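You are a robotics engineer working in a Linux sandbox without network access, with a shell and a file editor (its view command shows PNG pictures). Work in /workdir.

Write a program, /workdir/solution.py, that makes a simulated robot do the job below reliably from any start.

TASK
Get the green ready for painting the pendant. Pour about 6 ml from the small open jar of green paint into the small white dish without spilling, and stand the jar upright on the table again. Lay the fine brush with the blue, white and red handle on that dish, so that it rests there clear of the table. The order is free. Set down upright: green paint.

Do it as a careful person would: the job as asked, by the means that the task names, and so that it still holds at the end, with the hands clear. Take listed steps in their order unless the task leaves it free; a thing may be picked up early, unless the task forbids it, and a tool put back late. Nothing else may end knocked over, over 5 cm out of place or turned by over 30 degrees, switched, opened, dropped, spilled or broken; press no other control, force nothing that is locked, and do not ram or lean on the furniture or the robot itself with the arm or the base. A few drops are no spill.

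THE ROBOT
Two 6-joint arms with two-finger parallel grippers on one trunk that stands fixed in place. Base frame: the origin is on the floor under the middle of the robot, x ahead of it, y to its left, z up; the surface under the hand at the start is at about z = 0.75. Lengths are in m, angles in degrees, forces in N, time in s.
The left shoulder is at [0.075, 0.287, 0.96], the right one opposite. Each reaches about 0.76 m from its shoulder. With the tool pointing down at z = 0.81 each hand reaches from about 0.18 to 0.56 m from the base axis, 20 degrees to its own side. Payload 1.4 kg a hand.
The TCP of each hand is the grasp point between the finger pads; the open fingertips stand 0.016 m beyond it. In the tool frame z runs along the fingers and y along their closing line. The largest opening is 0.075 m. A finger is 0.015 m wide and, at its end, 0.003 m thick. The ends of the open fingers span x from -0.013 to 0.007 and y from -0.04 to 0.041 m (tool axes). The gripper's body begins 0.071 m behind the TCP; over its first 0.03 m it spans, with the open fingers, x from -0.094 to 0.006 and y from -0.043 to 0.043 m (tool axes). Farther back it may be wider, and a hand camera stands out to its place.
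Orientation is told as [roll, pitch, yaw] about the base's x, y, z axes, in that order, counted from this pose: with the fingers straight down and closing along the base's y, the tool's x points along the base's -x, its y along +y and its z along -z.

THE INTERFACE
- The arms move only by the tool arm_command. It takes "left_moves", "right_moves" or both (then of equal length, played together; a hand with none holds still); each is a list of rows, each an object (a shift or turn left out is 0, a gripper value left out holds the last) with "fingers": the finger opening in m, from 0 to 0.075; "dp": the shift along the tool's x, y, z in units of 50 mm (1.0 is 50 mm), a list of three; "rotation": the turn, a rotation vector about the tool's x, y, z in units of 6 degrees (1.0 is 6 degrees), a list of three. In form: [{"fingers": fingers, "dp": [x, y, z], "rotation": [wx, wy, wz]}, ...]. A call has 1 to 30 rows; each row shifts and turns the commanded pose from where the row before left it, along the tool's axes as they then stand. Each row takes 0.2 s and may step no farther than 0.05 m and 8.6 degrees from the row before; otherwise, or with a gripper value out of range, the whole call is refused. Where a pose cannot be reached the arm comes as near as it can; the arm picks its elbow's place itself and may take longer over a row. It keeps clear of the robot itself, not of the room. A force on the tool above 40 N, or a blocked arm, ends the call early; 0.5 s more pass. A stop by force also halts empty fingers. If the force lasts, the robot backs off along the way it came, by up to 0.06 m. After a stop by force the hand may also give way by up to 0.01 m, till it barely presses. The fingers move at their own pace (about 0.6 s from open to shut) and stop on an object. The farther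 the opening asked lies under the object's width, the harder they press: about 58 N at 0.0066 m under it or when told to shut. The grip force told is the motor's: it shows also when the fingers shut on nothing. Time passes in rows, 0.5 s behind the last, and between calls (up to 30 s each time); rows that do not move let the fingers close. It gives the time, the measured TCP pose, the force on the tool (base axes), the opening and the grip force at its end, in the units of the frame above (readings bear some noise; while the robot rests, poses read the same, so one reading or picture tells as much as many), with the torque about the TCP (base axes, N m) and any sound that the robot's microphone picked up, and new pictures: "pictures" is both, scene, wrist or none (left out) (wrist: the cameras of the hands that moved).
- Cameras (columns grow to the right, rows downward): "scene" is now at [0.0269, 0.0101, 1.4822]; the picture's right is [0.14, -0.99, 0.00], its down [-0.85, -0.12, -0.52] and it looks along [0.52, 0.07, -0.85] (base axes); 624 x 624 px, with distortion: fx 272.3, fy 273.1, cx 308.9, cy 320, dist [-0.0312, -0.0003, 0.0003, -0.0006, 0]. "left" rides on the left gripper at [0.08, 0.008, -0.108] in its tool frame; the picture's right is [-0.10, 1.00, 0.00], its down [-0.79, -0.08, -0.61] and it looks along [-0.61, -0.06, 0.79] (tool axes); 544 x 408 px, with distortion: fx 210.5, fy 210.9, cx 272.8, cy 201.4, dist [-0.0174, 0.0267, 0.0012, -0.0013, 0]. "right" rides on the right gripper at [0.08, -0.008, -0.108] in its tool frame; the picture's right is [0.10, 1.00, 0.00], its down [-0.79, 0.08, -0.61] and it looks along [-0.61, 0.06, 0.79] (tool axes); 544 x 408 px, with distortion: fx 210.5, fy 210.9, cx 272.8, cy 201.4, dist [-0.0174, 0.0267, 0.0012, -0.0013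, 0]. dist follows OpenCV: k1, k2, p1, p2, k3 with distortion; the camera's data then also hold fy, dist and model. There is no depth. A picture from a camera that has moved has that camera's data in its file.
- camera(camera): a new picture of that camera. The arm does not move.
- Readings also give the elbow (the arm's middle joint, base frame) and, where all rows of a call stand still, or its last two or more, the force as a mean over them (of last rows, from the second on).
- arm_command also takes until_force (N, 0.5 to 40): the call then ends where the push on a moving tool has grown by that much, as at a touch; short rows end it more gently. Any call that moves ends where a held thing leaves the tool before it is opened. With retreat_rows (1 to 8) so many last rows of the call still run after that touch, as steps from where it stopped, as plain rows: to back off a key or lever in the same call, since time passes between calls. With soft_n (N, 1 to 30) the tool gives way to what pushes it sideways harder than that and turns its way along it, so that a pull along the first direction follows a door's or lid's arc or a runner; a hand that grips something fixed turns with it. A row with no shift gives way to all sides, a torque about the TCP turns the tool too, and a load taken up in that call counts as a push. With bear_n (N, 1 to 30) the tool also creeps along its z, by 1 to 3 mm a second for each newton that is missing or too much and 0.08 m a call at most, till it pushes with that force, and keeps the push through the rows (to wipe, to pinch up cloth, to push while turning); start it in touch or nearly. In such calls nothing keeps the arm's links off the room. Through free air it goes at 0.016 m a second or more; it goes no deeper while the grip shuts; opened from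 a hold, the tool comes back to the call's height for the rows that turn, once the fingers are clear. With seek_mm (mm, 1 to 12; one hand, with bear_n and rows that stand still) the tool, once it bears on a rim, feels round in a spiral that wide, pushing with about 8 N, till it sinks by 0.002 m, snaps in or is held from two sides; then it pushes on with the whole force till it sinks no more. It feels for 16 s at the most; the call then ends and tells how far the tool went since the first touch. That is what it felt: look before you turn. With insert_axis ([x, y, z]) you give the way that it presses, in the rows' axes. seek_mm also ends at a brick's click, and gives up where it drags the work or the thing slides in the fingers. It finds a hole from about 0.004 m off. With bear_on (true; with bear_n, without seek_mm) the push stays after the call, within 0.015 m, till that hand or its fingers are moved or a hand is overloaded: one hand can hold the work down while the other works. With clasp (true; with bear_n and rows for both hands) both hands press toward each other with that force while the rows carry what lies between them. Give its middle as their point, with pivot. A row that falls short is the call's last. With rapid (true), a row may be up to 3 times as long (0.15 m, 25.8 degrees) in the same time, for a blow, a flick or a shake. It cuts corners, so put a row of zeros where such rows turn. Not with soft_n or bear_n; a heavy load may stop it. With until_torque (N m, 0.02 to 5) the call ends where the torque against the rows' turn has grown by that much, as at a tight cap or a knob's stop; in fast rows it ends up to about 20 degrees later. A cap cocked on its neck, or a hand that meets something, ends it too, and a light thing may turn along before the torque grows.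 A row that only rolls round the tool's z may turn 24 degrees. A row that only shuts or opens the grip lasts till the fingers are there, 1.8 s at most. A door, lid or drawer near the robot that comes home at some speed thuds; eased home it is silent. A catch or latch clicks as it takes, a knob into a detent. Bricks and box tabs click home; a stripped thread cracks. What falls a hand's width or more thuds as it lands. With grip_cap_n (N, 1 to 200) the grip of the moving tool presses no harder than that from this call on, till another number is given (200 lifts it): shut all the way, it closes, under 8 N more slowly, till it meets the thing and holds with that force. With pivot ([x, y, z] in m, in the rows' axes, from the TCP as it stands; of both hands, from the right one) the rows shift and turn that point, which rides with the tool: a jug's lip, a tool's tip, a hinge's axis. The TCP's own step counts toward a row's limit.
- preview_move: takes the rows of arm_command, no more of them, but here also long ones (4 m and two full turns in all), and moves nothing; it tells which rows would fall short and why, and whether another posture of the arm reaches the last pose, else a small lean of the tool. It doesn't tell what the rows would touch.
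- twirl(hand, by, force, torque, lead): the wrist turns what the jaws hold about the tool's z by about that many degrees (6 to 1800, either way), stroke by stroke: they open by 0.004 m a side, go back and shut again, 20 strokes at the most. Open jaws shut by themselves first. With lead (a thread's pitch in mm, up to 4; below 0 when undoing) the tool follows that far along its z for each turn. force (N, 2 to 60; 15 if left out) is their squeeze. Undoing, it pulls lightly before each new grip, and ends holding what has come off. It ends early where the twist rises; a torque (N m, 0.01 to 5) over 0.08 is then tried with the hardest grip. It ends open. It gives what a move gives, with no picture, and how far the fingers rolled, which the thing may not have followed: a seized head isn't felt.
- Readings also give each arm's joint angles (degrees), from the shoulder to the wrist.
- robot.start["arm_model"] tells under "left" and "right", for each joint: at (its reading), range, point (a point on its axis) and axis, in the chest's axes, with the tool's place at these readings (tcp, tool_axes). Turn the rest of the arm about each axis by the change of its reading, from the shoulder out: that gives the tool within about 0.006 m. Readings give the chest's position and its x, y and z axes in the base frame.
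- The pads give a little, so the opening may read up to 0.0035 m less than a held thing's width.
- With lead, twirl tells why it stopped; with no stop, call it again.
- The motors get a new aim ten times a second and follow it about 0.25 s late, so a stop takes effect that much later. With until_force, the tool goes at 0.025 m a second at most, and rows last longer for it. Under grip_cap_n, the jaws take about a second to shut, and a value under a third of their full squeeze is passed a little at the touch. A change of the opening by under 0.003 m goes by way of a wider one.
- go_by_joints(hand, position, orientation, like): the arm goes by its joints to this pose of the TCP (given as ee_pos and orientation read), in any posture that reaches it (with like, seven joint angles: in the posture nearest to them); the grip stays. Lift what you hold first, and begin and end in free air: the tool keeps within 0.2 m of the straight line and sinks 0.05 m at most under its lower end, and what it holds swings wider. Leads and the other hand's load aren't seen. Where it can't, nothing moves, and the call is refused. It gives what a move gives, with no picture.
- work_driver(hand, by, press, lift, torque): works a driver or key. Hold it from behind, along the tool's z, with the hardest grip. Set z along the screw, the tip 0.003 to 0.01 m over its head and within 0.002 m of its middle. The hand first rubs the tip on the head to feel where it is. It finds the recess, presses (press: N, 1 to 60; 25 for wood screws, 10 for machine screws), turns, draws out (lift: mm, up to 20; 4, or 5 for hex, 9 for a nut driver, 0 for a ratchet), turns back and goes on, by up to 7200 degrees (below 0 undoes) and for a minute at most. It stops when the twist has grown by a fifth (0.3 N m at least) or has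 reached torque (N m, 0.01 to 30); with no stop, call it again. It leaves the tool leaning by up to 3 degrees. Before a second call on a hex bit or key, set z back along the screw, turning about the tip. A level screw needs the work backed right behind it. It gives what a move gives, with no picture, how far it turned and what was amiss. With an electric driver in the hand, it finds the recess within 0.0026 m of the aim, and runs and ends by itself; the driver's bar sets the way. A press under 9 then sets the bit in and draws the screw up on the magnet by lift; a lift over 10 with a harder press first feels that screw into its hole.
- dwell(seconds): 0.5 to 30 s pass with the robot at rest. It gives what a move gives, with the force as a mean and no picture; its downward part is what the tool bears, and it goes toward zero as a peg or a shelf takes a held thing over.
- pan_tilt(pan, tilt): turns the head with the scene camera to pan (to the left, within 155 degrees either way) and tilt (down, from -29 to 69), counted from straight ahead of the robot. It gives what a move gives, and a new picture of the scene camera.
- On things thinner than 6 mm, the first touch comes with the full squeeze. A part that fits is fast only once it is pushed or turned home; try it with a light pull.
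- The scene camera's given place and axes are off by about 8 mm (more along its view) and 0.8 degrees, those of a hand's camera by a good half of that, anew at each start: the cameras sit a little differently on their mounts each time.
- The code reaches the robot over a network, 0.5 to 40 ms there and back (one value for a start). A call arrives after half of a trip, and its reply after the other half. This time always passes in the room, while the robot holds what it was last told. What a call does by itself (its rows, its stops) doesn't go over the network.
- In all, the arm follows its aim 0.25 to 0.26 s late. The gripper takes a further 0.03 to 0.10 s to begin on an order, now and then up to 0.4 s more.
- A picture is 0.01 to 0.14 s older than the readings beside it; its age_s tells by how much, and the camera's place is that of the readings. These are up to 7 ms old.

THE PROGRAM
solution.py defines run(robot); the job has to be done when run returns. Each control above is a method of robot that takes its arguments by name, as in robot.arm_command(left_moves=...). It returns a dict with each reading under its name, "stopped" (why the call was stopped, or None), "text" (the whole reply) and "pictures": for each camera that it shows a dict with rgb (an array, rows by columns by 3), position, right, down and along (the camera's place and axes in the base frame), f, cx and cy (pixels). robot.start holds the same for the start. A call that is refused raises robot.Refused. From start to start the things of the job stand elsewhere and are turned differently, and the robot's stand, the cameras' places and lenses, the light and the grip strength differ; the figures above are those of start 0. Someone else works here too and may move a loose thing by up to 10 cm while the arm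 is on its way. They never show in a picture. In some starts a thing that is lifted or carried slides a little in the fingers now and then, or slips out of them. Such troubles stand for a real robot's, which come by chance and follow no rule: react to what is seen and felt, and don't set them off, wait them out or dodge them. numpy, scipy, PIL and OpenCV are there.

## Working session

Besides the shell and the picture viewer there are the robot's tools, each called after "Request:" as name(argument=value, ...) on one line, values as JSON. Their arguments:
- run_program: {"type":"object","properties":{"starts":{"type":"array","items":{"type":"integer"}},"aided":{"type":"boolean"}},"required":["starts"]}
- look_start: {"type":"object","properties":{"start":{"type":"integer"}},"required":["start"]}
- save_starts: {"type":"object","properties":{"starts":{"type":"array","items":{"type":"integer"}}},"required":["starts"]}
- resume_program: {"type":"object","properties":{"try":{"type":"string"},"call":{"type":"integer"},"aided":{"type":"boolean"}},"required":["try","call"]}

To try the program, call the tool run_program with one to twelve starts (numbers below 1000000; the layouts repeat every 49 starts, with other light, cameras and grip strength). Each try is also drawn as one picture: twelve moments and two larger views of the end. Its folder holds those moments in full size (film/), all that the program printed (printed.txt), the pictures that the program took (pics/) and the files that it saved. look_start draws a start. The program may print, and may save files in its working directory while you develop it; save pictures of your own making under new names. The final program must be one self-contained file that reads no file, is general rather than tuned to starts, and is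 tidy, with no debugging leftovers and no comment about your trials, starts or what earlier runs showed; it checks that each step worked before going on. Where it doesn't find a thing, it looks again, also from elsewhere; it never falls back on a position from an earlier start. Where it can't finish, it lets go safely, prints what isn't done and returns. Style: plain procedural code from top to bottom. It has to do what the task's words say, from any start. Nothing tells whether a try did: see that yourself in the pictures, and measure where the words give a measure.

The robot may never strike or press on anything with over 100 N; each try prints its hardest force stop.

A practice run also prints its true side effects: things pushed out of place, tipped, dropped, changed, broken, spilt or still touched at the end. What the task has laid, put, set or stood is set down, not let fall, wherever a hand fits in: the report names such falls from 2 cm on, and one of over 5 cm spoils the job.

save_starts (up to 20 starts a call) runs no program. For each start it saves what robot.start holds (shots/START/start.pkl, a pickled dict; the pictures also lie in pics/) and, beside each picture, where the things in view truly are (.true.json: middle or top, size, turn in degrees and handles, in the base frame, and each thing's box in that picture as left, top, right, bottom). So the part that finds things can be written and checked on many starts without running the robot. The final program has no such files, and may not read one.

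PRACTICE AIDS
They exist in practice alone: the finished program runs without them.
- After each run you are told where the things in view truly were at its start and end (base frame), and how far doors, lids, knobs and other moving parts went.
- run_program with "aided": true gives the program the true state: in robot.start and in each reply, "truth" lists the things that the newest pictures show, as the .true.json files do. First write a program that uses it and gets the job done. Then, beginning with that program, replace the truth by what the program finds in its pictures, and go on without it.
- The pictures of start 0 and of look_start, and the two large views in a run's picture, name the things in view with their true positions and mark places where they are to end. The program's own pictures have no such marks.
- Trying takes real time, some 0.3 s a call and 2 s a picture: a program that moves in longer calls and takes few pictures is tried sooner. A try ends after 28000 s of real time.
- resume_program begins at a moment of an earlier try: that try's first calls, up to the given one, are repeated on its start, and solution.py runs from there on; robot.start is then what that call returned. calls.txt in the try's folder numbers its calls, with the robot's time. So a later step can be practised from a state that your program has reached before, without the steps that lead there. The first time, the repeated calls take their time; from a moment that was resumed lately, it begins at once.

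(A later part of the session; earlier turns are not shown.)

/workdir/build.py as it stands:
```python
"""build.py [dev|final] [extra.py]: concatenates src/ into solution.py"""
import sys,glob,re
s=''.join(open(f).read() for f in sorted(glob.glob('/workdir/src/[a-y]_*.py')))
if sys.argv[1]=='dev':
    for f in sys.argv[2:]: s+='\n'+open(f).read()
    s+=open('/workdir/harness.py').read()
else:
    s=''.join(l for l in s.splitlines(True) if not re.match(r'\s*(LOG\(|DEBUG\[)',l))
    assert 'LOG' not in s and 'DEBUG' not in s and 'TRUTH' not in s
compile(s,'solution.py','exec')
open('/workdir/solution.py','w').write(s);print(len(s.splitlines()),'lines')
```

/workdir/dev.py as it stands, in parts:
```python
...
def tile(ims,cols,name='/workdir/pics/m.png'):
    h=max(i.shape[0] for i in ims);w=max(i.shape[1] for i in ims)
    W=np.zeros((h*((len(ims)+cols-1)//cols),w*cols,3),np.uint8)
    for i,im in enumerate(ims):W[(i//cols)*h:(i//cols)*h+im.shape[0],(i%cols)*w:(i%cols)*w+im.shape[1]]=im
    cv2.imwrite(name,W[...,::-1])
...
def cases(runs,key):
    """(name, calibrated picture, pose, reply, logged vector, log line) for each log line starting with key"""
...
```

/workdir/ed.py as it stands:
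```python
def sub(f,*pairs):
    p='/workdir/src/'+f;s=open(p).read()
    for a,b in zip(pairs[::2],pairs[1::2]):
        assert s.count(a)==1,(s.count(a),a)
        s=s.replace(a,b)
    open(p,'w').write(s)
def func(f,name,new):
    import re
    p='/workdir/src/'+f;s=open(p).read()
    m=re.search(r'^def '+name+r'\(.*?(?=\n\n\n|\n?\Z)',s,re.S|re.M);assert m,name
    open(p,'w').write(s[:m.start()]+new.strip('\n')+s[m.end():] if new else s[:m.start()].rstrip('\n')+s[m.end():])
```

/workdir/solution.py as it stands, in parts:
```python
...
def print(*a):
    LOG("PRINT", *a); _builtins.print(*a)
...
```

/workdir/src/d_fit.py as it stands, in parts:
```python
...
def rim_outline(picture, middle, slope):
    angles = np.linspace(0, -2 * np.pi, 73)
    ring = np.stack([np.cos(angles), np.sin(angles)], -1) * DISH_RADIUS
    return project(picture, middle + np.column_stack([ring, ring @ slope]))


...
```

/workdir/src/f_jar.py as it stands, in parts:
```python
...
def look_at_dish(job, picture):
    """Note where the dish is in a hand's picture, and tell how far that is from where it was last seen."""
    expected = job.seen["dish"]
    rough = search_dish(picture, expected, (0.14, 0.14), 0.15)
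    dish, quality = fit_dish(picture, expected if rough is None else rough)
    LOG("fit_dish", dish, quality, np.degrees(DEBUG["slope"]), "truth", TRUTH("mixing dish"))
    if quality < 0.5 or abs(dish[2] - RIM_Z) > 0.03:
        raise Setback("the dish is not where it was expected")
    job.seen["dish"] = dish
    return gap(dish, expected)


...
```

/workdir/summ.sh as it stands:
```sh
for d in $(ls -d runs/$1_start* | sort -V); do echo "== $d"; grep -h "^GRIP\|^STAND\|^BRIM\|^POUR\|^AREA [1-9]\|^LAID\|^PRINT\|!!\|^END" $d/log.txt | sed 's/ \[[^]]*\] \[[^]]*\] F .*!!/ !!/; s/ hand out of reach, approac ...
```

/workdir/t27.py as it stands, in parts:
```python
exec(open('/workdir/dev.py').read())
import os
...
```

```bash
cd /workdir && sh summ.sh 046 110 | grep -v "^BRIM\|^END"
```

```text
== runs/046_start49
GRIP 0.0279 58.1 [0.0011 -0 0.0007] 49.1
POUR 49.1 110.8 [[0.488 0.078 0.83] -138 109] [[0.468 0.062 0.763] -158 0]
AREA 1337
STAND [0.5178 -0.1843 0.7723] dz -0.0001861
LAID [-0.0013 0.0119 0.0025]
== runs/046_start65
GRIP 0.0283 57.9 [0.001 -0 0.0024] 49.9
POUR 49.9 109.8 [[0.298 0.063 0.829] 9 110] [[0.299 0.076 0.763] -99 0]
AREA 1441
STAND [0.6824 0.0204 0.7706] dz 0.0005741
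LAID [0.0029 -0.0002 0.0025]
== runs/046_start78
GRIP 0.0282 56 [0.0034 -0 0.0018] 43.5
POUR 43.5 110.7 [[0.492 0.066 0.847] 32 112] [[0.48 0.071 0.763] 158 0]
AREA 1504
STAND [0.5671 -0.2396 0.7677] dz 0.0002666
LAID [0.006 0.0008 0.0025]
== runs/046_start84
GRIP 0.0278 53.2 [0.004 0 0.001] 43.7
POUR 43.7 110.4 [[0.431 0.108 0.844] -66 108] [[0.41 0.106 0.763] -169 0]
AREA 1244
STAND [0.5473 -0.0965 0.7795] dz 0.001187
LAID [0.0028 -0.0043 0.0025]
== runs/046_start95
GRIP 0.0277 57.9 [0.0023 0 0.0056] 52.9
POUR 52.9 110.1 [[0.458 0.138 0.83] 131 110] [[0.447 0.128 0.763] -161 0]
AREA 1343
STAND [0.6052 -0.1146 0.7714] dz -0.0003333
LAID [0.0044 -0.0036 0.0025]
== runs/046_start105
GRIP 0.0277 58.4 [0.0036 0 0.0008] 43.7
STAND [0.5238 -0.2037 0.7654] dz 0.001142
GRIP 0.0277 58 [0.0037 -0 0.0007] 43.5
STAND [0.5065 -0.1177 0.7656] dz 0.0009611
GRIP 0.0286 57.9 [0.0007 -0 0.0028] 43.7
POUR 43.7 110.3 [[0.538 0.064 0.844] -62 115] [[0.542 0.057 0.763] 160 0]
AREA 1318
STAND [0.4726 -0.1554 0.7602] dz 0.0001959
PRINT Setback: the brush is not where it was expected
LAID [-0.0014 0.0007 0.0025]
== runs/046_start140
GRIP 0.029 52.1 [0.0003 -0 0.0025] 43.8
POUR 43.8 109.8 [[0.246 -0.109 0.833] -27 107] [[0.225 -0.134 0.763] -159 0]
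AREA 1327
STAND [0.318 -0.375 0.7739] dz 0.0004405
PRINT Setback: the brush is not where it was expected
LAID [0.0086 0.0065 0.0025]
== runs/046_start146
GRIP 0.0284 53.8 [0.0011 -0 0.0012] 43.8
POUR 43.8 110.4 [[0.386 -0.01 0.837] 110 111] [[0.371 -0.014 0.763] -67 0]
AREA 1449
STAND [0.6365 0.1851 0.767] dz 0.0008763
LAID [0.0021 0.002 0.0025]
== runs/046_start168
GRIP 0.0287 50.9 [0.0028 -0 0.0038] 44.4
STAND [0.5574 -0.0598 0.7791] dz 0.000975
GRIP 0.0282 51.5 [0.0011 -0 0.0023] 44.1
POUR 44.1 110.6 [[0.392 0.264 0.841] -34 113] [[0.39 0.247 0.763] 88 0]
AREA 1345
STAND [0.6387 0.089 0.7596] dz -0.001982
PRINT Setback: the brush is not where it was expected
PRINT Setback: the dish is not where it was expected
LAID [-0.0005 0.0029 0.0025]
== runs/046_start174
GRIP 0.0277 57.6 [0.0054 0 0.0006] 44.8
STAND [0.5891 0.0241 0.7757] dz -0.0006259
GRIP 0.0285 57.8 [0.0017 0 0.002] 43.4
POUR 43.4 110.3 [[0.248 0.104 0.841] -145 111] [[0.253 0.115 0.763] 134 0]
AREA 1360
STAND [0.6229 0.059 0.7678] dz -0.0004358
LAID [0.0052 0.0024 0.0025]
```

```bash
cd /workdir; grep -v "^      pv" runs/046_start168/log.txt | grep -B12 -A3 "dish is not" | cut -c1-150; echo; grep "^held\|^GRIP\|^STAND\|^stand\|^grip\|^way" runs/046_start105/log.txt | cut -c1-110 | head -24
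```

```text
   #294 t=213.5 r 1 [0.2804 -0.176 0.7682] [-0.7 -11.4 142.6] F [-3.3 -1.7 7.1] w 0.0222 0
   #295 t=214.2 rP 1 [0.2805 -0.176 0.7682] [-0.7 -11.4 142.6] F [-2.6 -2.3 7.6] w 0.0222 0
search_brush 0.9173 [0.2798 -0.1792 0.7537] 142
truth [[0.284 -0.191 0.753] -39 135]
brush in tool [0.0001 0.0009 0.0147] -0.6
   #296 t=215.8 r 3 [0.2828 -0.1738 0.7683] [-1.5 -11 142.7] F [-0.3 -0.2 6.3] w 0.0041 50.7
   #297 t=218.1 r 9 [0.283 -0.1739 0.8391] [0.1 -11.6 142.6] F [0.1 0 -2.2] w 0.0041 50.9
lay right 80 40 0.025
   #313 t=223.5 r 24 [0.354 0.2487 0.8343] [-40.8 -8.7 148.9] F [-3.9 -10.1 1.7] w 0.0041 50.8
   #314 t=224.2 rP 1 [0.3542 0.2489 0.8347] [-40.9 -8.7 148.9] F [-2 -5 1.7] w 0.0041 51.3
search_dish 0.3855 [0.388 0.286 0.776]
fit_dish [0.3856 0.2685 0.7904] 0.4941 [-2.464 -2.211] truth [[0.39 0.247 0.763] 88 0]
PRINT Setback: the dish is not where it was expected
   #315 t=229.7 r 24 [0.2812 -0.1733 0.8296] [-0.9 -10.9 143.2] F [3.7 3.3 -0.3] w 0.0041 51.4
   #316 t=231.4 r 6 [0.2837 -0.1751 0.783] [-1.4 -10.8 143.2] F [-1.3 0.8 2.5] w 0.0041 50.9
   #317 t=232.1 r 1 [0.2836 -0.1757 0.779] [-1.3 -10.8 143.2] F [-2.2 0.9 3.3] w 0.0041 51.7

way left [-113 0 0.055] [0.01 -0.015]
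grip left 0 55 2.4
grip right 0 43 0
grip right 0 43 0
GRIP 0.0277 58.4 [0.0036 0 0.0008] 43.7
held jar [0.0115 -0.0004 0.0045] 0.6211 0.008603 truth [[0.509 -0.206 0.784] 60 0]
STAND [0.5238 -0.2037 0.7654] dz 0.001142
way left [-113 0 0.055] [0.01 -0.015]
grip left 0 55 2.4
grip right 0 43 0
grip right 0 43 0
GRIP 0.0277 58 [0.0037 -0 0.0007] 43.5
held jar [0.0056 -0.0008 -0.0019] 0.603 0.0008055 truth [[0.516 -0.204 0.793] 60 1]
stand at [0.502 -0.12 0.7646] 0 0.1051 0.05234
held jar [0.005 -0.0006 -0.001] 0.6055 0.0006359 truth [[0.51 -0.161 0.801] 65 0]
held jar [0.0051 -0.0008 -0.0014] 0.5361 0.0008 truth [[0.501 -0.12 0.79] 70 1]
STAND [0.5065 -0.1177 0.7656] dz 0.0009611
way left [-113 0 0.055] [0.01 -0.015]
grip left 0 43 0.06158
grip left 0 43 1.2
GRIP 0.0286 57.9 [0.0007 -0 0.0028] 43.7
held jar [0.0028 -0.0005 0.0007] 0.603 0.0007463 truth [[0.502 -0.11 0.787] 71 1]
held jar [0.0016 -0.0004 0.002] 0.6196 0.0005042 truth [[0.515 -0.048 0.811] 77 1]
held jar [0.0013 -0.0004 0.0019] 0.5682 0.0003453 truth [[0.525 0.015 0.816] 83 1]
```

```bash
cd /workdir && grep -H "^fit_dish" runs/0[3-4]*/log.txt | awk '{print $5,$1}' | sort -n | head -14 | paste - -; grep -v "^      pv" runs/046_start168/log.txt | grep -B3 "^fit_dish" | grep -v "^--" | tail -12 | cut -c1-120; python - <<'E'
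exec(open('/workdir/dev.py').read())
ims=[]
for n,P,pose,r,v,l in cases('046_start168','fit_dish'):
    im=P['rgb'].copy();cv2.polylines(im,[np.int32(rim_outline(P,v,np.zeros(2)))],True,(255,0,0),1);im=im[::-1,::-1].copy();cv2.putText(im,n+l.split(']')[1][:7],(2,12),0,0.45,(255,255,0));ims.append(im)
tile(ims[2:],3)
E
```

```text
0.4877 runs/036_start70/log.txt:fit_dish	0.4941 runs/046_start168/log.txt:fit_dish
0.5326 runs/036_start56/log.txt:fit_dish	0.5464 runs/035_start60/log.txt:fit_dish
0.5613 runs/041_start48/log.txt:fit_dish	0.5672 runs/032_start18/log.txt:fit_dish
0.5686 runs/046_start84/log.txt:fit_dish	0.5693 runs/044_start88/log.txt:fit_dish
0.5706 runs/036_start56/log.txt:fit_dish	0.5774 runs/044_start88/log.txt:fit_dish
0.5811 runs/046_start146/log.txt:fit_dish	0.6017 runs/044_start97/log.txt:fit_dish
0.6023 runs/044_start146/log.txt:fit_dish	0.6161 runs/046_start49/log.txt:fit_dish
   #313 t=223.5 r 24 [0.354 0.2487 0.8343] [-40.8 -8.7 148.9] F [-3.9 -10.1 1.7] w 0.0041 50.8
   #314 t=224.2 rP 1 [0.3542 0.2489 0.8347] [-40.9 -8.7 148.9] F [-2 -5 1.7] w 0.0041 51.3
search_dish 0.3855 [0.388 0.286 0.776]
fit_dish [0.3856 0.2685 0.7904] 0.4941 [-2.464 -2.211] truth [[0.39 0.247 0.763] 88 0]
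   #388 t=279.2 r 23 [0.4015 0.2331 0.831] [40.2 -0.8 -20.8] F [-8.4 -9.8 1.7] w 0.004 50.7
   #389 t=279.9 rP 1 [0.4018 0.2332 0.8315] [40.3 -0.9 -20.8] F [-5.5 -5.7 1.6] w 0.004 51.3
search_dish 0.3973 [0.388 0.26 0.776]
fit_dish [0.383 0.2592 0.7899] 0.792 [2.006 2.575] truth [[0.39 0.247 0.763] 88 0]
   #390 t=281.1 r 3 [0.389 0.248 0.8234] [40.1 -0.3 -20.4] F [-3.5 -6.1 1.5] w 0.004 50.8
   #391 t=281.9 rP 1 [0.3889 0.2481 0.8235] [40.1 -0.3 -20.4] F [-4 -5.4 0] w 0.004 50.2
search_dish 0.6562 [0.381 0.2612 0.7899]
fit_dish [0.3822 0.2593 0.7902] 0.7397 [1.875 2.482] truth [[0.39 0.247 0.763] 88 0]
```

View /workdir/pics/m.png

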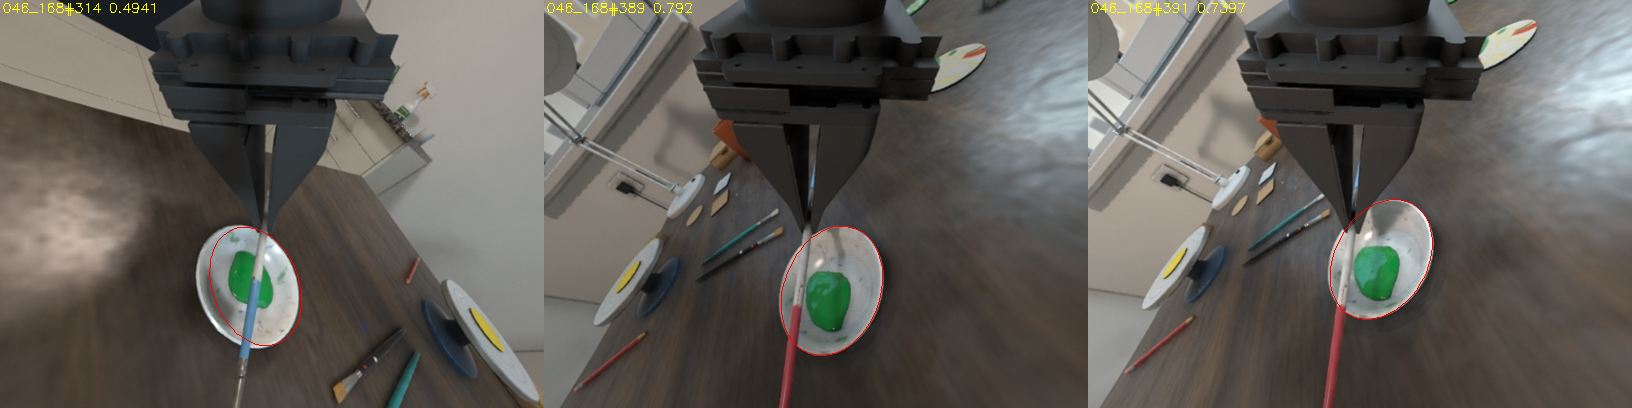

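```bash
cd /workdir && cat > e1.py <<'E'
from ed import *
sub('f_jar.py','if quality < 0.5 or abs(dish[2]','if quality < 0.4 or abs(dish[2]')
E
python e1.py; python build.py final; cp solution.py old/final2.py; awk 'length>120' solution.py; python -m pyflakes solution.py 2>&1 | head; python - <<'E'
import re,ast
s=open('/workdir/solution.py').read();t=ast.parse(s)
names=[n.name for n in t.body if isinstance(n,(ast.FunctionDef,ast.ClassDef))]+[x.id for n in t.body if isinstance(n,ast.Assign) for tt in n.targets for x in ast.walk(tt) if isinstance(x,ast.Name)]
print([n for n in names if len(re.findall(r'\b'+n+r'\b',s))<2])
for f in ast.walk(t):
    if isinstance(f,ast.FunctionDef):
        st={x.id for x in ast.walk(f) if isinstance(x,ast.Name) and isinstance(x.ctx,ast.Store)}|{a.arg for a in f.args.args}
        ld={x.id for x in ast.walk(f) if isinstance(x,ast.Name) and isinstance(x.ctx,ast.Load)}
        if st-ld-{'_'}: print(f.name,st-ld-{'_'})
E
```

```text
1171 lines
python3.13: No module named pyflakes
[]
```

Request:
run_program(starts=[200,201,202,203,204,205,206,207,208,209,238,244])

```text
start 200: the program ran to its end; ended at 173 s after 195 calls; force stops 0; side effects: none; picture: runs/047_start200/film.png
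truly, at the start (base frame, m): green paint jar middle [0.576, -0.01, 0.768], turned -140.0 degrees; mixing dish middle [0.498, 0.121, 0.763], turned 148.0 degrees; work table top [0.715, 0.0, 0.75], turned -90.0 degrees; fine paint brush middle [0.437, -0.175, 0.753], turned 15.0 degrees; half-painted pendant middle [0.5, -0.001, 0.751], turned -90.0 degrees; green paint jar lid middle [0.552, -0.097, 0.755], turned -90.0 degrees; flat paint brush middle [0.455, 0.335, 0.754], turned -98.0 degrees; wooden liner brush middle [0.465, -0.345, 0.753], turned 103.0 degrees; blue paint jar lid middle [0.575, -0.275, 0.785], turned -80.0 degrees; resin brush middle [0.488, 0.335, 0.753], turned -94.0 degrees; blue paint jar middle [0.575, -0.275, 0.768], turned -80.0 degrees; cotton bud middle [0.535, -0.36, 0.752], turned 70.0 degrees; red and white earring middle [0.647, -0.174, 0.751], turned 122.0 degrees; cotton bud middle [0.558, -0.385, 0.752], turned 81.0 degrees; yellow paint jar lid middle [0.705, 0.128, 0.785], turned -68.0 degrees
truly, at the end (base frame, m): green paint jar middle [0.584, -0.013, 0.768], turned -141.0 degrees; mixing dish middle [0.499, 0.119, 0.763], turned 154.0 degrees; work table top [0.715, 0.0, 0.75], turned -90.0 degrees; fine paint brush middle [0.5, 0.125, 0.778], turned -35.0 degrees; sponge middle [0.48, -0.5, 0.766]; flat paint brush middle [0.455, 0.335, 0.754], turned -98.0 degrees; yellow pendant middle [0.53, 0.56, 0.805], turned -90.0 degrees; wooden liner brush middle [0.465, -0.345, 0.753], turned 103.0 degrees; banding wheel middle [0.53, 0.56, 0.798], turned to -0.0 degrees (shut 0.0, open 360.0); resin brush middle [0.488, 0.335, 0.753], turned -94.0 degrees; pencil middle [0.43, 0.62, 0.754], turned -86.0 degrees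; banding wheel base middle [0.53, 0.56, 0.768], turned -90.0 degrees; cotton bud middle [0.535, -0.36, 0.752], turned 70.0 degrees; cotton bud middle [0.558, -0.385, 0.752], turned 81.0 degrees; necklace middle [0.572, -0.462, 0.752], turned -90.0 degrees; blue paint jar lid middle [0.575, -0.275, 0.785], turned -80.0 degrees
truly, parts that move: banding wheel turns from 0 (shut) to 360 (open) degrees: -0 at the start, -0 to -0 on the way, -0 at the end

start 201: the program ran to its end; ended at 173 s after 159 calls; force stops 0; side effects: none; picture: runs/047_start201/film.png
truly, at the start (base frame, m): green paint jar middle [0.622, 0.018, 0.768], turned 18.0 degrees; mixing dish middle [0.338, -0.053, 0.763], turned -172.0 degrees; work table top [0.715, 0.0, 0.75], turned -90.0 degrees; fine paint brush middle [0.469, -0.142, 0.753], turned -68.0 degrees; half-painted pendant middle [0.5, -0.001, 0.751], turned -90.0 degrees; wooden liner brush middle [0.465, -0.345, 0.753], turned 103.0 degrees; flat paint brush middle [0.455, 0.335, 0.754], turned -98.0 degrees; green paint jar lid middle [0.552, -0.097, 0.755], turned -90.0 degrees; blue paint jar lid middle [0.575, -0.275, 0.785], turned -80.0 degrees; resin brush middle [0.488, 0.335, 0.753], turned -94.0 degrees; blue paint jar middle [0.575, -0.275, 0.768], turned -80.0 degrees; cotton bud middle [0.535, -0.36, 0.752], turned 70.0 degrees; cotton bud middle [0.558, -0.385, 0.752], turned 81.0 degrees; red and white earring middle [0.647, -0.174, 0.751], turned 122.0 degrees; yellow paint jar lid middle [0.705, 0.128, 0.785], turned -68.0 degrees; sponge middle [0.48, -0.5, 0.766]
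truly, at the end (base frame, m): green paint jar middle [0.622, 0.026, 0.768], turned 19.0 degrees; mixing dish middle [0.338, -0.053, 0.763], turned -172.0 degrees; work table top [0.715, 0.0, 0.75], turned -90.0 degrees; fine paint brush middle [0.335, -0.052, 0.778], turned -53.0 degrees; sponge middle [0.48, -0.5, 0.766]; wooden liner brush middle [0.465, -0.345, 0.753], turned 103.0 degrees; yellow pendant middle [0.53, 0.56, 0.805], turned -90.0 degrees; flat paint brush middle [0.455, 0.335, 0.754], turned -98.0 degrees; banding wheel middle [0.53, 0.56, 0.798], turned to -0.0 degrees (shut 0.0, open 360.0); resin brush middle [0.488, 0.335, 0.753], turned -94.0 degrees; pencil middle [0.43, 0.62, 0.754], turned -86.0 degrees; cotton bud middle [0.535, -0.36, 0.752], turned 70.0 degrees; cotton bud middle [0.558, -0.385, 0.752], turned 81.0 degrees; banding wheel base middle [0.53, 0.56, 0.768], turned -90.0 degrees; necklace middle [0.572, -0.462, 0.752], turned -90.0 degrees; blue paint jar lid middle [0.575, -0.275, 0.785], turned -80.0 degrees
truly, parts that move: banding wheel turns from 0 (shut) to 360 (open) degrees: -0 at the start, -0 to -0 on the way, -0 at the end

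start 202: the program ran to its end; ended at 172 s after 183 calls; force stops 0; side effects: none; picture: runs/047_start202/film.png
truly, at the start (base frame, m): green paint jar middle [0.586, 0.021, 0.768], turned -28.0 degrees; mixing dish middle [0.36, 0.186, 0.763], turned 68.0 degrees; work table top [0.665, 0.0, 0.75], turned -90.0 degrees; fine paint brush middle [0.298, -0.121, 0.753], turned 68.0 degrees; flat paint brush middle [0.405, 0.335, 0.754], turned -98.0 degrees; resin brush middle [0.438, 0.335, 0.753], turned -94.0 degrees; half-painted pendant middle [0.45, -0.001, 0.751], turned -90.0 degrees; green paint jar lid middle [0.502, -0.097, 0.755], turned -90.0 degrees; orange paint jar lid middle [0.664, 0.203, 0.785], turned -124.0 degrees; yellow paint jar lid middle [0.655, 0.128, 0.785], turned -68.0 degrees; blue paint jar lid middle [0.525, -0.275, 0.785], turned -80.0 degrees; orange paint jar middle [0.664, 0.203, 0.768], turned -124.0 degrees; yellow paint jar middle [0.655, 0.128, 0.768], turned -68.0 degrees; square pendant blank middle [0.6, 0.41, 0.752], turned -84.0 degrees; wooden liner brush middle [0.415, -0.345, 0.753], turned 103.0 degrees; blue paint jar middle [0.525, -0.275, 0.768], turned -80.0 degrees
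truly, at the end (base frame, m): green paint jar middle [0.59, 0.015, 0.768], turned -28.0 degrees; mixing dish middle [0.357, 0.185, 0.763], turned 58.0 degrees; work table top [0.665, 0.0, 0.75], turned -90.0 degrees; fine paint brush middle [0.362, 0.187, 0.778], turned 139.0 degrees; yellow pendant middle [0.48, 0.56, 0.805], turned -90.0 degrees; flat paint brush middle [0.405, 0.335, 0.754], turned -98.0 degrees; banding wheel middle [0.48, 0.56, 0.798], turned to -0.0 degrees (shut 0.0, open 360.0); sponge middle [0.43, -0.5, 0.766]; resin brush middle [0.438, 0.335, 0.753], turned -94.0 degrees; wooden liner brush middle [0.415, -0.345, 0.753], turned 103.0 degrees; banding wheel base middle [0.48, 0.56, 0.768], turned -90.0 degrees; pencil middle [0.38, 0.62, 0.754], turned -86.0 degrees; cotton bud middle [0.485, -0.36, 0.752], turned 70.0 degrees; cotton bud middle [0.508, -0.385, 0.752], turned 81.0 degrees; necklace middle [0.522, -0.462, 0.752], turned -90.0 degrees; blue paint jar lid middle [0.525, -0.275, 0.785], turned -80.0 degrees
truly, parts that move: banding wheel turns from 0 (shut) to 360 (open) degrees: -0 at the start, -0 to -0 on the way, -0 at the end

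start 203: the program ran to its end; ended at 215 s after 277 calls; force stops 0; side effects: none; picture: runs/047_start203/film.png
truly, at the start (base frame, m): green paint jar middle [0.518, -0.204, 0.768], turned 60.0 degrees; mixing dish middle [0.542, 0.057, 0.763], turned 160.0 degrees; work table top [0.765, -0.05, 0.75], turned -90.0 degrees; fine paint brush middle [0.336, -0.146, 0.753], turned 173.0 degrees; sponge middle [0.53, -0.55, 0.766]; wooden liner brush middle [0.515, -0.395, 0.753], turned 103.0 degrees; half-painted pendant middle [0.55, -0.052, 0.751], turned -90.0 degrees; flat paint brush middle [0.505, 0.285, 0.754], turned -98.0 degrees; resin brush middle [0.538, 0.285, 0.753], turned -94.0 degrees; cotton bud middle [0.585, -0.41, 0.752], turned 70.0 degrees; cotton bud middle [0.608, -0.435, 0.752], turned 81.0 degrees; necklace middle [0.622, -0.512, 0.752], turned -90.0 degrees
truly, at the end (base frame, m): green paint jar middle [0.47, -0.156, 0.768], turned 79.0 degrees; mixing dish middle [0.541, 0.057, 0.763], turned 156.0 degrees; work table top [0.765, -0.05, 0.75], turned -90.0 degrees; fine paint brush middle [0.542, 0.062, 0.778], turned 139.0 degrees; wooden liner brush middle [0.515, -0.395, 0.753], turned 103.0 degrees; pencil middle [0.48, 0.57, 0.754], turned -86.0 degrees; yellow pendant middle [0.58, 0.51, 0.805], turned -90.0 degrees; sponge middle [0.53, -0.55, 0.766]; banding wheel middle [0.58, 0.51, 0.798], turned to -0.0 degrees (shut 0.0, open 360.0); flat paint brush middle [0.505, 0.285, 0.754], turned -98.0 degrees; cotton bud middle [0.585, -0.41, 0.752], turned 70.0 degrees; banding wheel base middle [0.58, 0.51, 0.768], turned -90.0 degrees; resin brush middle [0.538, 0.285, 0.753], turned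 -94.0 degrees; cotton bud middle [0.608, -0.435, 0.752], turned 81.0 degrees; blue paint jar lid middle [0.625, -0.325, 0.785], turned -80.0 degrees; necklace middle [0.622, -0.512, 0.752], turned -90.0 degrees
truly, parts that move: banding wheel turns from 0 (shut) to 360 (open) degrees: -0 at the start, -0 to -0 on the way, -0 at the end

start 204: the program ran to its end; ended at 224 s after 246 calls; force stops 0; side effects: none; picture: runs/047_start204/film.png
truly, at the start (base frame, m): green paint jar middle [0.712, 0.004, 0.768], turned 97.0 degrees; mixing dish middle [0.294, 0.132, 0.763], turned -111.0 degrees; work table top [0.765, 0.05, 0.75], turned -90.0 degrees; fine paint brush middle [0.268, -0.078, 0.753], turned 91.0 degrees; sponge middle [0.53, -0.45, 0.766]; flat paint brush middle [0.505, 0.385, 0.754], turned -98.0 degrees; wooden liner brush middle [0.515, -0.295, 0.753], turned 103.0 degrees; resin brush middle [0.538, 0.385, 0.753], turned -94.0 degrees; half-painted pendant middle [0.55, 0.048, 0.751], turned -90.0 degrees; cotton bud middle [0.585, -0.31, 0.752], turned 70.0 degrees; cotton bud middle [0.608, -0.335, 0.752], turned 81.0 degrees; necklace middle [0.622, -0.412, 0.752], turned -90.0 degrees; blue paint jar lid middle [0.625, -0.225, 0.785], turned -80.0 degrees; green paint jar lid middle [0.602, -0.047, 0.755], turned -90.0 degrees
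truly, at the end (base frame, m): green paint jar middle [0.641, 0.081, 0.768], turned 111.0 degrees; mixing dish middle [0.294, 0.132, 0.763], turned -111.0 degrees; work table top [0.765, 0.05, 0.75], turned -90.0 degrees; fine paint brush middle [0.293, 0.133, 0.778], turned -26.0 degrees; sponge middle [0.53, -0.45, 0.766]; flat paint brush middle [0.505, 0.385, 0.754], turned -98.0 degrees; resin brush middle [0.538, 0.385, 0.753], turned -94.0 degrees; wooden liner brush middle [0.515, -0.295, 0.753], turned 103.0 degrees; yellow pendant middle [0.58, 0.61, 0.805], turned -90.0 degrees; banding wheel middle [0.58, 0.61, 0.798], turned to -0.0 degrees (shut 0.0, open 360.0); cotton bud middle [0.585, -0.31, 0.752], turned 70.0 degrees; necklace middle [0.622, -0.412, 0.752], turned -90.0 degrees; pencil middle [0.48, 0.67, 0.754], turned -86.0 degrees; cotton bud middle [0.608, -0.335, 0.752], turned 81.0 degrees; banding wheel base middle [0.58, 0.61, 0.768], turned -90.0 degrees; blue paint jar lid middle [0.625, -0.225, 0.785], turned -80.0 degrees
truly, parts that move: banding wheel turns from 0 (shut) to 360 (open) degrees: -0 at the start, -0 to -0 on the way, -0 at the end

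start 205: the program ran to its end; ended at 184 s after 204 calls; force stops 0; side effects: none; picture: runs/047_start205/film.png
truly, at the start (base frame, m): green paint jar middle [0.679, -0.05, 0.768], turned 110.0 degrees; mixing dish middle [0.379, 0.143, 0.763], turned 48.0 degrees; work table top [0.715, 0.05, 0.75], turned -90.0 degrees; fine paint brush middle [0.285, -0.188, 0.753], turned 137.0 degrees; flat paint brush middle [0.455, 0.385, 0.754], turned -98.0 degrees; half-painted pendant middle [0.5, 0.049, 0.751], turned -90.0 degrees; resin brush middle [0.488, 0.385, 0.753], turned -94.0 degrees; wooden liner brush middle [0.465, -0.295, 0.753], turned 103.0 degrees; green paint jar lid middle [0.552, -0.047, 0.755], turned -90.0 degrees; blue paint jar lid middle [0.575, -0.225, 0.785], turned -80.0 degrees; yellow paint jar lid middle [0.705, 0.178, 0.785], turned -68.0 degrees; orange paint jar lid middle [0.714, 0.253, 0.785], turned -124.0 degrees; blue paint jar middle [0.575, -0.225, 0.768], turned -80.0 degrees; yellow paint jar middle [0.705, 0.178, 0.768], turned -68.0 degrees; orange paint jar middle [0.714, 0.253, 0.768], turned -124.0 degrees; cotton bud middle [0.535, -0.31, 0.752], turned 70.0 degrees
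truly, at the end (base frame, m): green paint jar middle [0.685, -0.042, 0.768], turned 111.0 degrees; mixing dish middle [0.379, 0.142, 0.763], turned 53.0 degrees; work table top [0.715, 0.05, 0.75], turned -90.0 degrees; fine paint brush middle [0.375, 0.141, 0.778], turned 155.0 degrees; flat paint brush middle [0.455, 0.385, 0.754], turned -98.0 degrees; sponge middle [0.48, -0.45, 0.766]; resin brush middle [0.488, 0.385, 0.753], turned -94.0 degrees; yellow pendant middle [0.53, 0.61, 0.805], turned -90.0 degrees; banding wheel middle [0.53, 0.61, 0.798], turned to -0.0 degrees (shut 0.0, open 360.0); wooden liner brush middle [0.465, -0.295, 0.753], turned 103.0 degrees; pencil middle [0.43, 0.67, 0.754], turned -86.0 degrees; banding wheel base middle [0.53, 0.61, 0.768], turned -90.0 degrees; necklace middle [0.572, -0.412, 0.752], turned -90.0 degrees; cotton bud middle [0.535, -0.31, 0.752], turned 70.0 degrees; cotton bud middle [0.558, -0.335, 0.752], turned 81.0 degrees; blue paint jar lid middle [0.575, -0.225, 0.785], turned -80.0 degrees
truly, parts that move: banding wheel turns from 0 (shut) to 360 (open) degrees: -0 at the start, -0 to -0 on the way, -0 at the end; curing lamp drawer slides from 0 (shut) to 100 (open) mm: 0 at the start, 0 to 0 on the way, 0 at the end; curing lamp button slides from 0 (shut) to 2 (open) mm: -0 at the start, -0 to -0 on the way, -0 at the end

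start 206: the program ran to its end; ended at 169 s after 166 calls; force stops 0; side effects: none; picture: runs/047_start206/film.png
truly, at the start (base frame, m): green paint jar middle [0.603, 0.02, 0.768], turned 57.0 degrees; mixing dish middle [0.438, 0.088, 0.763], turned -9.0 degrees; work table top [0.765, -0.05, 0.75], turned -90.0 degrees; fine paint brush middle [0.45, -0.156, 0.753], turned 142.0 degrees; flat paint brush middle [0.505, 0.285, 0.754], turned -98.0 degrees; half-painted pendant middle [0.55, -0.052, 0.751], turned -90.0 degrees; resin brush middle [0.538, 0.285, 0.753], turned -94.0 degrees; green paint jar lid middle [0.602, -0.147, 0.755], turned -90.0 degrees; wooden liner brush middle [0.515, -0.395, 0.753], turned 103.0 degrees; blue paint jar lid middle [0.625, -0.325, 0.785], turned -80.0 degrees; blue paint jar middle [0.625, -0.325, 0.768], turned -80.0 degrees
truly, at the end (base frame, m): green paint jar middle [0.605, 0.008, 0.768], turned 57.0 degrees; mixing dish middle [0.438, 0.088, 0.763], turned -9.0 degrees; work table top [0.765, -0.05, 0.75], turned -90.0 degrees; fine paint brush middle [0.44, 0.091, 0.778], turned 144.0 degrees; yellow pendant middle [0.58, 0.51, 0.805], turned -90.0 degrees; wooden liner brush middle [0.515, -0.395, 0.753], turned 103.0 degrees; pencil middle [0.48, 0.57, 0.754], turned -86.0 degrees; banding wheel middle [0.58, 0.51, 0.798], turned to -0.0 degrees (shut 0.0, open 360.0); flat paint brush middle [0.505, 0.285, 0.754], turned -98.0 degrees; sponge middle [0.53, -0.55, 0.766]; resin brush middle [0.538, 0.285, 0.753], turned -94.0 degrees; banding wheel base middle [0.58, 0.51, 0.768], turned -90.0 degrees; cotton bud middle [0.585, -0.41, 0.752], turned 70.0 degrees;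 cotton bud middle [0.608, -0.435, 0.752], turned 81.0 degrees; blue paint jar lid middle [0.625, -0.325, 0.785], turned -80.0 degrees; necklace middle [0.622, -0.512, 0.752], turned -90.0 degrees
truly, parts that move: banding wheel turns from 0 (shut) to 360 (open) degrees: -0 at the start, -0 to -0 on the way, -0 at the end

start 207: the program ran to its end; ended at 163 s after 147 calls; force stops 0; side effects: none; picture: runs/047_start207/film.png
truly, at the start (base frame, m): green paint jar middle [0.443, -0.08, 0.768], turned -114.0 degrees; mixing dish middle [0.375, 0.074, 0.763], turned 171.0 degrees; work table top [0.715, 0.0, 0.75], turned -90.0 degrees; fine paint brush middle [0.351, -0.169, 0.753], turned -66.0 degrees; half-painted pendant middle [0.5, -0.001, 0.751], turned -90.0 degrees; green paint jar lid middle [0.552, -0.097, 0.755], turned -90.0 degrees; wooden liner brush middle [0.465, -0.345, 0.753], turned 103.0 degrees; blue paint jar lid middle [0.575, -0.275, 0.785], turned -80.0 degrees; blue paint jar middle [0.575, -0.275, 0.768], turned -80.0 degrees; flat paint brush middle [0.455, 0.335, 0.754], turned -98.0 degrees; cotton bud middle [0.535, -0.36, 0.752], turned 70.0 degrees; resin brush middle [0.488, 0.335, 0.753], turned -94.0 degrees; red and white earring middle [0.647, -0.174, 0.751], turned 122.0 degrees; cotton bud middle [0.558, -0.385, 0.752], turned 81.0 degrees
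truly, at the end (base frame, m): green paint jar middle [0.45, -0.081, 0.768], turned -113.0 degrees; mixing dish middle [0.375, 0.074, 0.763], turned 171.0 degrees; work table top [0.715, 0.0, 0.75], turned -90.0 degrees; fine paint brush middle [0.383, 0.071, 0.778], turned -39.0 degrees; sponge middle [0.48, -0.5, 0.766]; flat paint brush middle [0.455, 0.335, 0.754], turned -98.0 degrees; wooden liner brush middle [0.465, -0.345, 0.753], turned 103.0 degrees; yellow pendant middle [0.53, 0.56, 0.805], turned -90.0 degrees; banding wheel middle [0.53, 0.56, 0.798], turned to -0.0 degrees (shut 0.0, open 360.0); resin brush middle [0.488, 0.335, 0.753], turned -94.0 degrees; pencil middle [0.43, 0.62, 0.754], turned -86.0 degrees; cotton bud middle [0.535, -0.36, 0.752], turned 70.0 degrees; banding wheel base middle [0.53, 0.56, 0.768], turned -90.0 degrees; cotton bud middle [0.558, -0.385, 0.752], turned 81.0 degrees; necklace middle [0.572, -0.462, 0.752], turned -90.0 degrees; blue paint jar lid middle [0.575, -0.275, 0.785], turned -80.0 degrees
truly, parts that move: banding wheel turns from 0 (shut) to 360 (open) degrees: -0 at the start, -0 to -0 on the way, -0 at the end

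start 208: the program ran to its end; ended at 187 s after 201 calls; force stops 0; side effects: none; picture: runs/047_start208/film.png
truly, at the start (base frame, m): green paint jar middle [0.523, 0.023, 0.768], turned -44.0 degrees; mixing dish middle [0.32, 0.11, 0.763], turned 110.0 degrees; work table top [0.665, 0.0, 0.75], turned -90.0 degrees; fine paint brush middle [0.207, -0.196, 0.753], turned 58.0 degrees; half-painted pendant middle [0.45, -0.001, 0.751], turned -90.0 degrees; green paint jar lid middle [0.502, -0.097, 0.755], turned -90.0 degrees; flat paint brush middle [0.405, 0.335, 0.754], turned -98.0 degrees; blue paint jar lid middle [0.525, -0.275, 0.785], turned -80.0 degrees; resin brush middle [0.438, 0.335, 0.753], turned -94.0 degrees; wooden liner brush middle [0.415, -0.345, 0.753], turned 103.0 degrees; blue paint jar middle [0.525, -0.275, 0.768], turned -80.0 degrees; red and white earring middle [0.597, -0.174, 0.751], turned 122.0 degrees; cotton bud middle [0.485, -0.36, 0.752], turned 70.0 degrees; yellow paint jar lid middle [0.655, 0.128, 0.785], turned -68.0 degrees; cotton bud middle [0.508, -0.385, 0.752], turned 81.0 degrees; yellow paint jar middle [0.655, 0.128, 0.768], turned -68.0 degrees
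truly, at the end (base frame, m): green paint jar middle [0.521, 0.018, 0.768], turned -44.0 degrees; mixing dish middle [0.319, 0.109, 0.763], turned 105.0 degrees; work table top [0.665, 0.0, 0.75], turned -90.0 degrees; fine paint brush middle [0.318, 0.116, 0.778], turned 140.0 degrees; sponge middle [0.43, -0.5, 0.766]; yellow pendant middle [0.48, 0.56, 0.805], turned -90.0 degrees; banding wheel middle [0.48, 0.56, 0.798], turned to -0.0 degrees (shut 0.0, open 360.0); flat paint brush middle [0.405, 0.335, 0.754], turned -98.0 degrees; wooden liner brush middle [0.415, -0.345, 0.753], turned 103.0 degrees; resin brush middle [0.438, 0.335, 0.753], turned -94.0 degrees; banding wheel base middle [0.48, 0.56, 0.768], turned -90.0 degrees; cotton bud middle [0.485, -0.36, 0.752], turned 70.0 degrees; pencil middle [0.38, 0.62, 0.754], turned -86.0 degrees; cotton bud middle [0.508, -0.385, 0.752], turned 81.0 degrees; necklace middle [0.522, -0.462, 0.752], turned -90.0 degrees; blue paint jar lid middle [0.525, -0.275, 0.785], turned -80.0 degrees
truly, parts that move: banding wheel turns from 0 (shut) to 360 (open) degrees: -0 at the start, -0 to -0 on the way, -0 at the end
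Setback: the brush is not where it was expected

start 209: the program ran to its end; ended at 204 s after 249 calls; force stops 0; side effects: none; picture: runs/047_start209/film.png
truly, at the start (base frame, m): green paint jar middle [0.44, -0.045, 0.768], turned -95.0 degrees; mixing dish middle [0.413, 0.156, 0.763], turned 29.0 degrees; work table top [0.715, 0.0, 0.75], turned -90.0 degrees; fine paint brush middle [0.246, -0.052, 0.753], turned 77.0 degrees; wooden liner brush middle [0.465, -0.345, 0.753], turned 103.0 degrees; sponge middle [0.48, -0.5, 0.766]; flat paint brush middle [0.455, 0.335, 0.754], turned -98.0 degrees; resin brush middle [0.488, 0.335, 0.753], turned -94.0 degrees; cotton bud middle [0.535, -0.36, 0.752], turned 70.0 degrees; cotton bud middle [0.558, -0.385, 0.752], turned 81.0 degrees; necklace middle [0.572, -0.462, 0.752], turned -90.0 degrees; blue paint jar lid middle [0.575, -0.275, 0.785], turned -80.0 degrees; blue paint jar middle [0.575, -0.275, 0.768], turned -80.0 degrees; half-painted pendant middle [0.5, -0.001, 0.751], turned -90.0 degrees; water glass middle [0.65, -0.365, 0.787], turned -90.0 degrees; yellow pendant middle [0.53, 0.56, 0.805], turned -90.0 degrees
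truly, at the end (base frame, m): green paint jar middle [0.451, -0.051, 0.768], turned -92.0 degrees; mixing dish middle [0.413, 0.156, 0.763], turned 29.0 degrees; work table top [0.715, 0.0, 0.75], turned -90.0 degrees; fine paint brush middle [0.41, 0.163, 0.778], turned 130.0 degrees; sponge middle [0.48, -0.5, 0.766]; wooden liner brush middle [0.465, -0.345, 0.753], turned 103.0 degrees; flat paint brush middle [0.455, 0.335, 0.754], turned -98.0 degrees; yellow pendant middle [0.53, 0.56, 0.805], turned -90.0 degrees; banding wheel middle [0.53, 0.56, 0.798], turned to -0.0 degrees (shut 0.0, open 360.0); resin brush middle [0.488, 0.335, 0.753], turned -94.0 degrees; cotton bud middle [0.535, -0.36, 0.752], turned 70.0 degrees; pencil middle [0.43, 0.62, 0.754], turned -86.0 degrees; cotton bud middle [0.558, -0.385, 0.752], turned 81.0 degrees; necklace middle [0.572, -0.462, 0.752], turned -90.0 degrees; banding wheel base middle [0.53, 0.56, 0.768], turned -90.0 degrees; blue paint jar lid middle [0.575, -0.275, 0.785], turned -80.0 degrees
truly, parts that move: banding wheel turns from 0 (shut) to 360 (open) degrees: -0 at the start, -0 to -0 on the way, -0 at the end; hair dryer switch slides from 0 (shut) to 24 (open) mm: -0 at the start, -0 to -0 on the way, -0 at the end

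start 238: the program ran to its end; ended at 425 s after 546 calls; force stops 2, the hardest at 40 N; side effects: none; picture: runs/047_start238/film.png
truly, at the start (base frame, m): green paint jar middle [0.313, -0.371, 0.768], turned 81.0 degrees; mixing dish middle [0.225, -0.134, 0.763], turned -159.0 degrees; work table top [0.541, -0.47, 0.75], turned -135.0 degrees; fine paint brush middle [0.204, -0.344, 0.753], turned 46.0 degrees; green paint jar lid middle [0.357, -0.424, 0.755], turned -135.0 degrees; half-painted pendant middle [0.388, -0.319, 0.751], turned -135.0 degrees; blue paint jar lid middle [0.247, -0.566, 0.785], turned -125.0 degrees; red and white earring middle [0.37, -0.545, 0.751], turned 77.0 degrees; blue paint jar middle [0.247, -0.566, 0.768], turned -125.0 degrees; red and green earring middle [0.362, -0.611, 0.751], turned -115.0 degrees; daisy pendant middle [0.481, -0.559, 0.751], turned -160.0 degrees; white paint jar lid middle [0.585, -0.436, 0.785], turned -143.0 degrees; white paint jar middle [0.585, -0.436, 0.768], turned -143.0 degrees; wooden liner brush middle [0.12, -0.537, 0.753], turned 58.0 degrees; wooden bangle middle [0.397, -0.663, 0.758], turned -135.0 degrees; yellow paint jar lid middle [0.624, -0.373, 0.785], turned -113.0 degrees
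truly, at the end (base frame, m): green paint jar middle [0.317, -0.376, 0.768], turned 84.0 degrees; mixing dish middle [0.225, -0.134, 0.763], turned -159.0 degrees; work table top [0.541, -0.47, 0.75], turned -135.0 degrees; fine paint brush middle [0.204, -0.344, 0.753], turned 46.0 degrees; green paint jar lid middle [0.357, -0.424, 0.755], turned -135.0 degrees; blue paint jar lid middle [0.247, -0.566, 0.785], turned -125.0 degrees; half-painted pendant middle [0.388, -0.319, 0.751], turned -135.0 degrees; red and white earring middle [0.37, -0.545, 0.751], turned 77.0 degrees; blue paint jar middle [0.247, -0.566, 0.768], turned -125.0 degrees; red and green earring middle [0.362, -0.611, 0.751], turned -115.0 degrees; daisy pendant middle [0.481, -0.559, 0.751], turned -160.0 degrees; white paint jar lid middle [0.585, -0.436, 0.785], turned -143.0 degrees; white paint jar middle [0.585, -0.436, 0.768], turned -143.0 degrees; wooden bangle middle [0.397, -0.663, 0.758], turned -135.0 degrees; cotton bud middle [0.159, -0.598, 0.752], turned 25.0 degrees; water glass middle [0.237, -0.682, 0.787], turned -135.0 degrees
Setback: the fingers did not close on the jar
Setback: the fingers did not close on the jar
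Setback: the brush is not where it was expected
Setback: the brush is not where it was expected
Setback: the brush is not where it was expected
Setback: the brush is not where it was expected
Setback: the brush is not where it was expected
Setback: the brush is not where it was expected
Setback: the brush is not where it was expected
Not done: laying the brush on the dish

start 244: the program ran to its end; ended at 182 s after 164 calls; force stops 0; side effects: none; picture: runs/047_start244/film.png
truly, at the start (base frame, m): green paint jar middle [0.63, 0.192, 0.768], turned -102.0 degrees; mixing dish middle [0.371, -0.014, 0.763], turned -67.0 degrees; work table top [0.718, 0.294, 0.75], turned -45.0 degrees; fine paint brush middle [0.506, -0.188, 0.753], turned -28.0 degrees; flat paint brush middle [0.297, 0.347, 0.754], turned -53.0 degrees; resin brush middle [0.32, 0.37, 0.753], turned -49.0 degrees; half-painted pendant middle [0.567, 0.141, 0.751], turned -45.0 degrees; orange paint jar lid middle [0.573, 0.437, 0.785], turned -79.0 degrees; yellow paint jar lid middle [0.62, 0.377, 0.785], turned -23.0 degrees; orange paint jar middle [0.573, 0.437, 0.768], turned -79.0 degrees; yellow paint jar middle [0.62, 0.377, 0.768], turned -23.0 degrees; square pendant blank middle [0.382, 0.538, 0.752], turned -39.0 degrees; green paint jar lid middle [0.671, 0.11, 0.755], turned -45.0 degrees; white paint jar lid middle [0.684, 0.338, 0.785], turned -53.0 degrees; yellow pendant middle [0.191, 0.559, 0.805], turned -45.0 degrees; banding wheel middle [0.191, 0.559, 0.798], turned to -0.0 degrees (shut 0.0, open 360.0)
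truly, at the end (base frame, m): green paint jar middle [0.635, 0.187, 0.768], turned -103.0 degrees; mixing dish middle [0.371, -0.014, 0.763], turned -67.0 degrees; work table top [0.718, 0.294, 0.75], turned -45.0 degrees; fine paint brush middle [0.374, -0.01, 0.778], turned 11.0 degrees; resin brush middle [0.32, 0.37, 0.753], turned -49.0 degrees; flat paint brush middle [0.297, 0.347, 0.754], turned -53.0 degrees; yellow pendant middle [0.191, 0.559, 0.805], turned -45.0 degrees; square pendant blank middle [0.382, 0.538, 0.752], turned -39.0 degrees; banding wheel middle [0.191, 0.559, 0.798], turned to -0.0 degrees (shut 0.0, open 360.0); brush pot middle [0.53, 0.531, 0.797], turned -45.0 degrees; banding wheel base middle [0.191, 0.559, 0.768], turned -45.0 degrees; square pendant blank middle [0.435, 0.605, 0.752], turned -54.0 degrees; orange paint jar lid middle [0.573, 0.437, 0.785], turned -79.0 degrees; round pendant blank middle [0.339, 0.651, 0.751], turned -30.0 degrees; orange paint jar middle [0.573, 0.437, 0.768], turned -79.0 degrees; yellow paint jar lid middle [0.62, 0.377, 0.785], turned -23.0 degrees
truly, parts that move: banding wheel turns from 0 (shut) to 360 (open) degrees: -0 at the start, -0 to -0 on the way, -0 at the end
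```

```bash
cd /workdir; ls runs/047_start238/pics | grep png | tr '\n' ' '; grep -v preview runs/047_start238/calls.txt | cut -c1-170 | sed -n 1,45p
```

```text
000_left.png 000_right.png 000_scene.png 002_left.png 005_right.png 006_scene.png 045_right.png 051_right.png 055_right.png 059_right.png 062_right.png 065_right.png 073_scene.png 110_right.png 116_right.png 120_right.png 124_right.png 127_right.png 130_right.png 138_scene.png 176_right.png 182_right.png 186_right.png 189_right.png 194_right.png 196_right.png 199_right.png 201_right.png 203_right.png 206_right.png 208_right.png 211_right.png 213_right.png 215_right.png 218_right.png 225_right.png 228_right.png 236_right.png 240_right.png 242_right.png 244_right.png 247_right.png 249_right.png 251_right.png 253_right.png 256_right.png 258_right.png 260_right.png 262_right.png 276_right.png 279_scene.png 298_right.png 305_right.png 307_right.png 318_right.png 323_scene.png 342_right.png 349_right.png 351_right.png 361_right.png 367_scene.png 386_right.png 392_right.png 395_right.png 405_right.png 411_scene.png 430_right.png 436_right.png 438_right.png 449_right.png 454_scene.png 473_right.png 479_right.png 481_right.png 492_right.png 497_scene.png 516_right.png 522_right.png 524_right.png 535_right.png 540_scene.png 559_right.png 565_right.png 567_right.png 578_right.png 1 3.9 s arm_command
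2 4.6 s arm_command
3 7.0 s arm_command
4 7.7 s arm_command
5 9.4 s pan_tilt
42 11.3 s arm_command
43 13.7 s arm_command
44 14.4 s arm_command
48 18.4 s arm_command
49 19.1 s arm_command
51 22.8 s arm_command
52 23.5 s arm_command
54 25.1 s arm_command
55 25.8 s arm_command
57 27.1 s arm_command
58 27.8 s arm_command
60 29.1 s arm_command
61 29.8 s arm_command
62 31.1 s arm_command
63 32.4 s arm_command
64 33.7 s arm_command
65 35.8 s arm_command
66 39.5 s arm_command
67 40.5 s pan_tilt
102 42.3 s arm_command
103 45.3 s arm_command
104 46.0 s arm_command
108 49.9 s arm_command
109 50.6 s arm_command
111 54.6 s arm_command
112 55.3 s arm_command
114 56.8 s arm_command
115 57.5 s arm_command
117 58.8 s arm_command
118 59.5 s arm_command
120 60.8 s arm_command
121 61.5 s arm_command
122 62.6 s arm_command
123 63.7 s arm_command
124 65.0 s arm_command
125 67.1 s arm_command
126 70.8 s arm_command
127 71.8 s pan_tilt
163 73.6 s arm_command
164 76.5 s arm_command
```

```bash
cd /workdir && python build.py dev
```

```text
1244 lines
```

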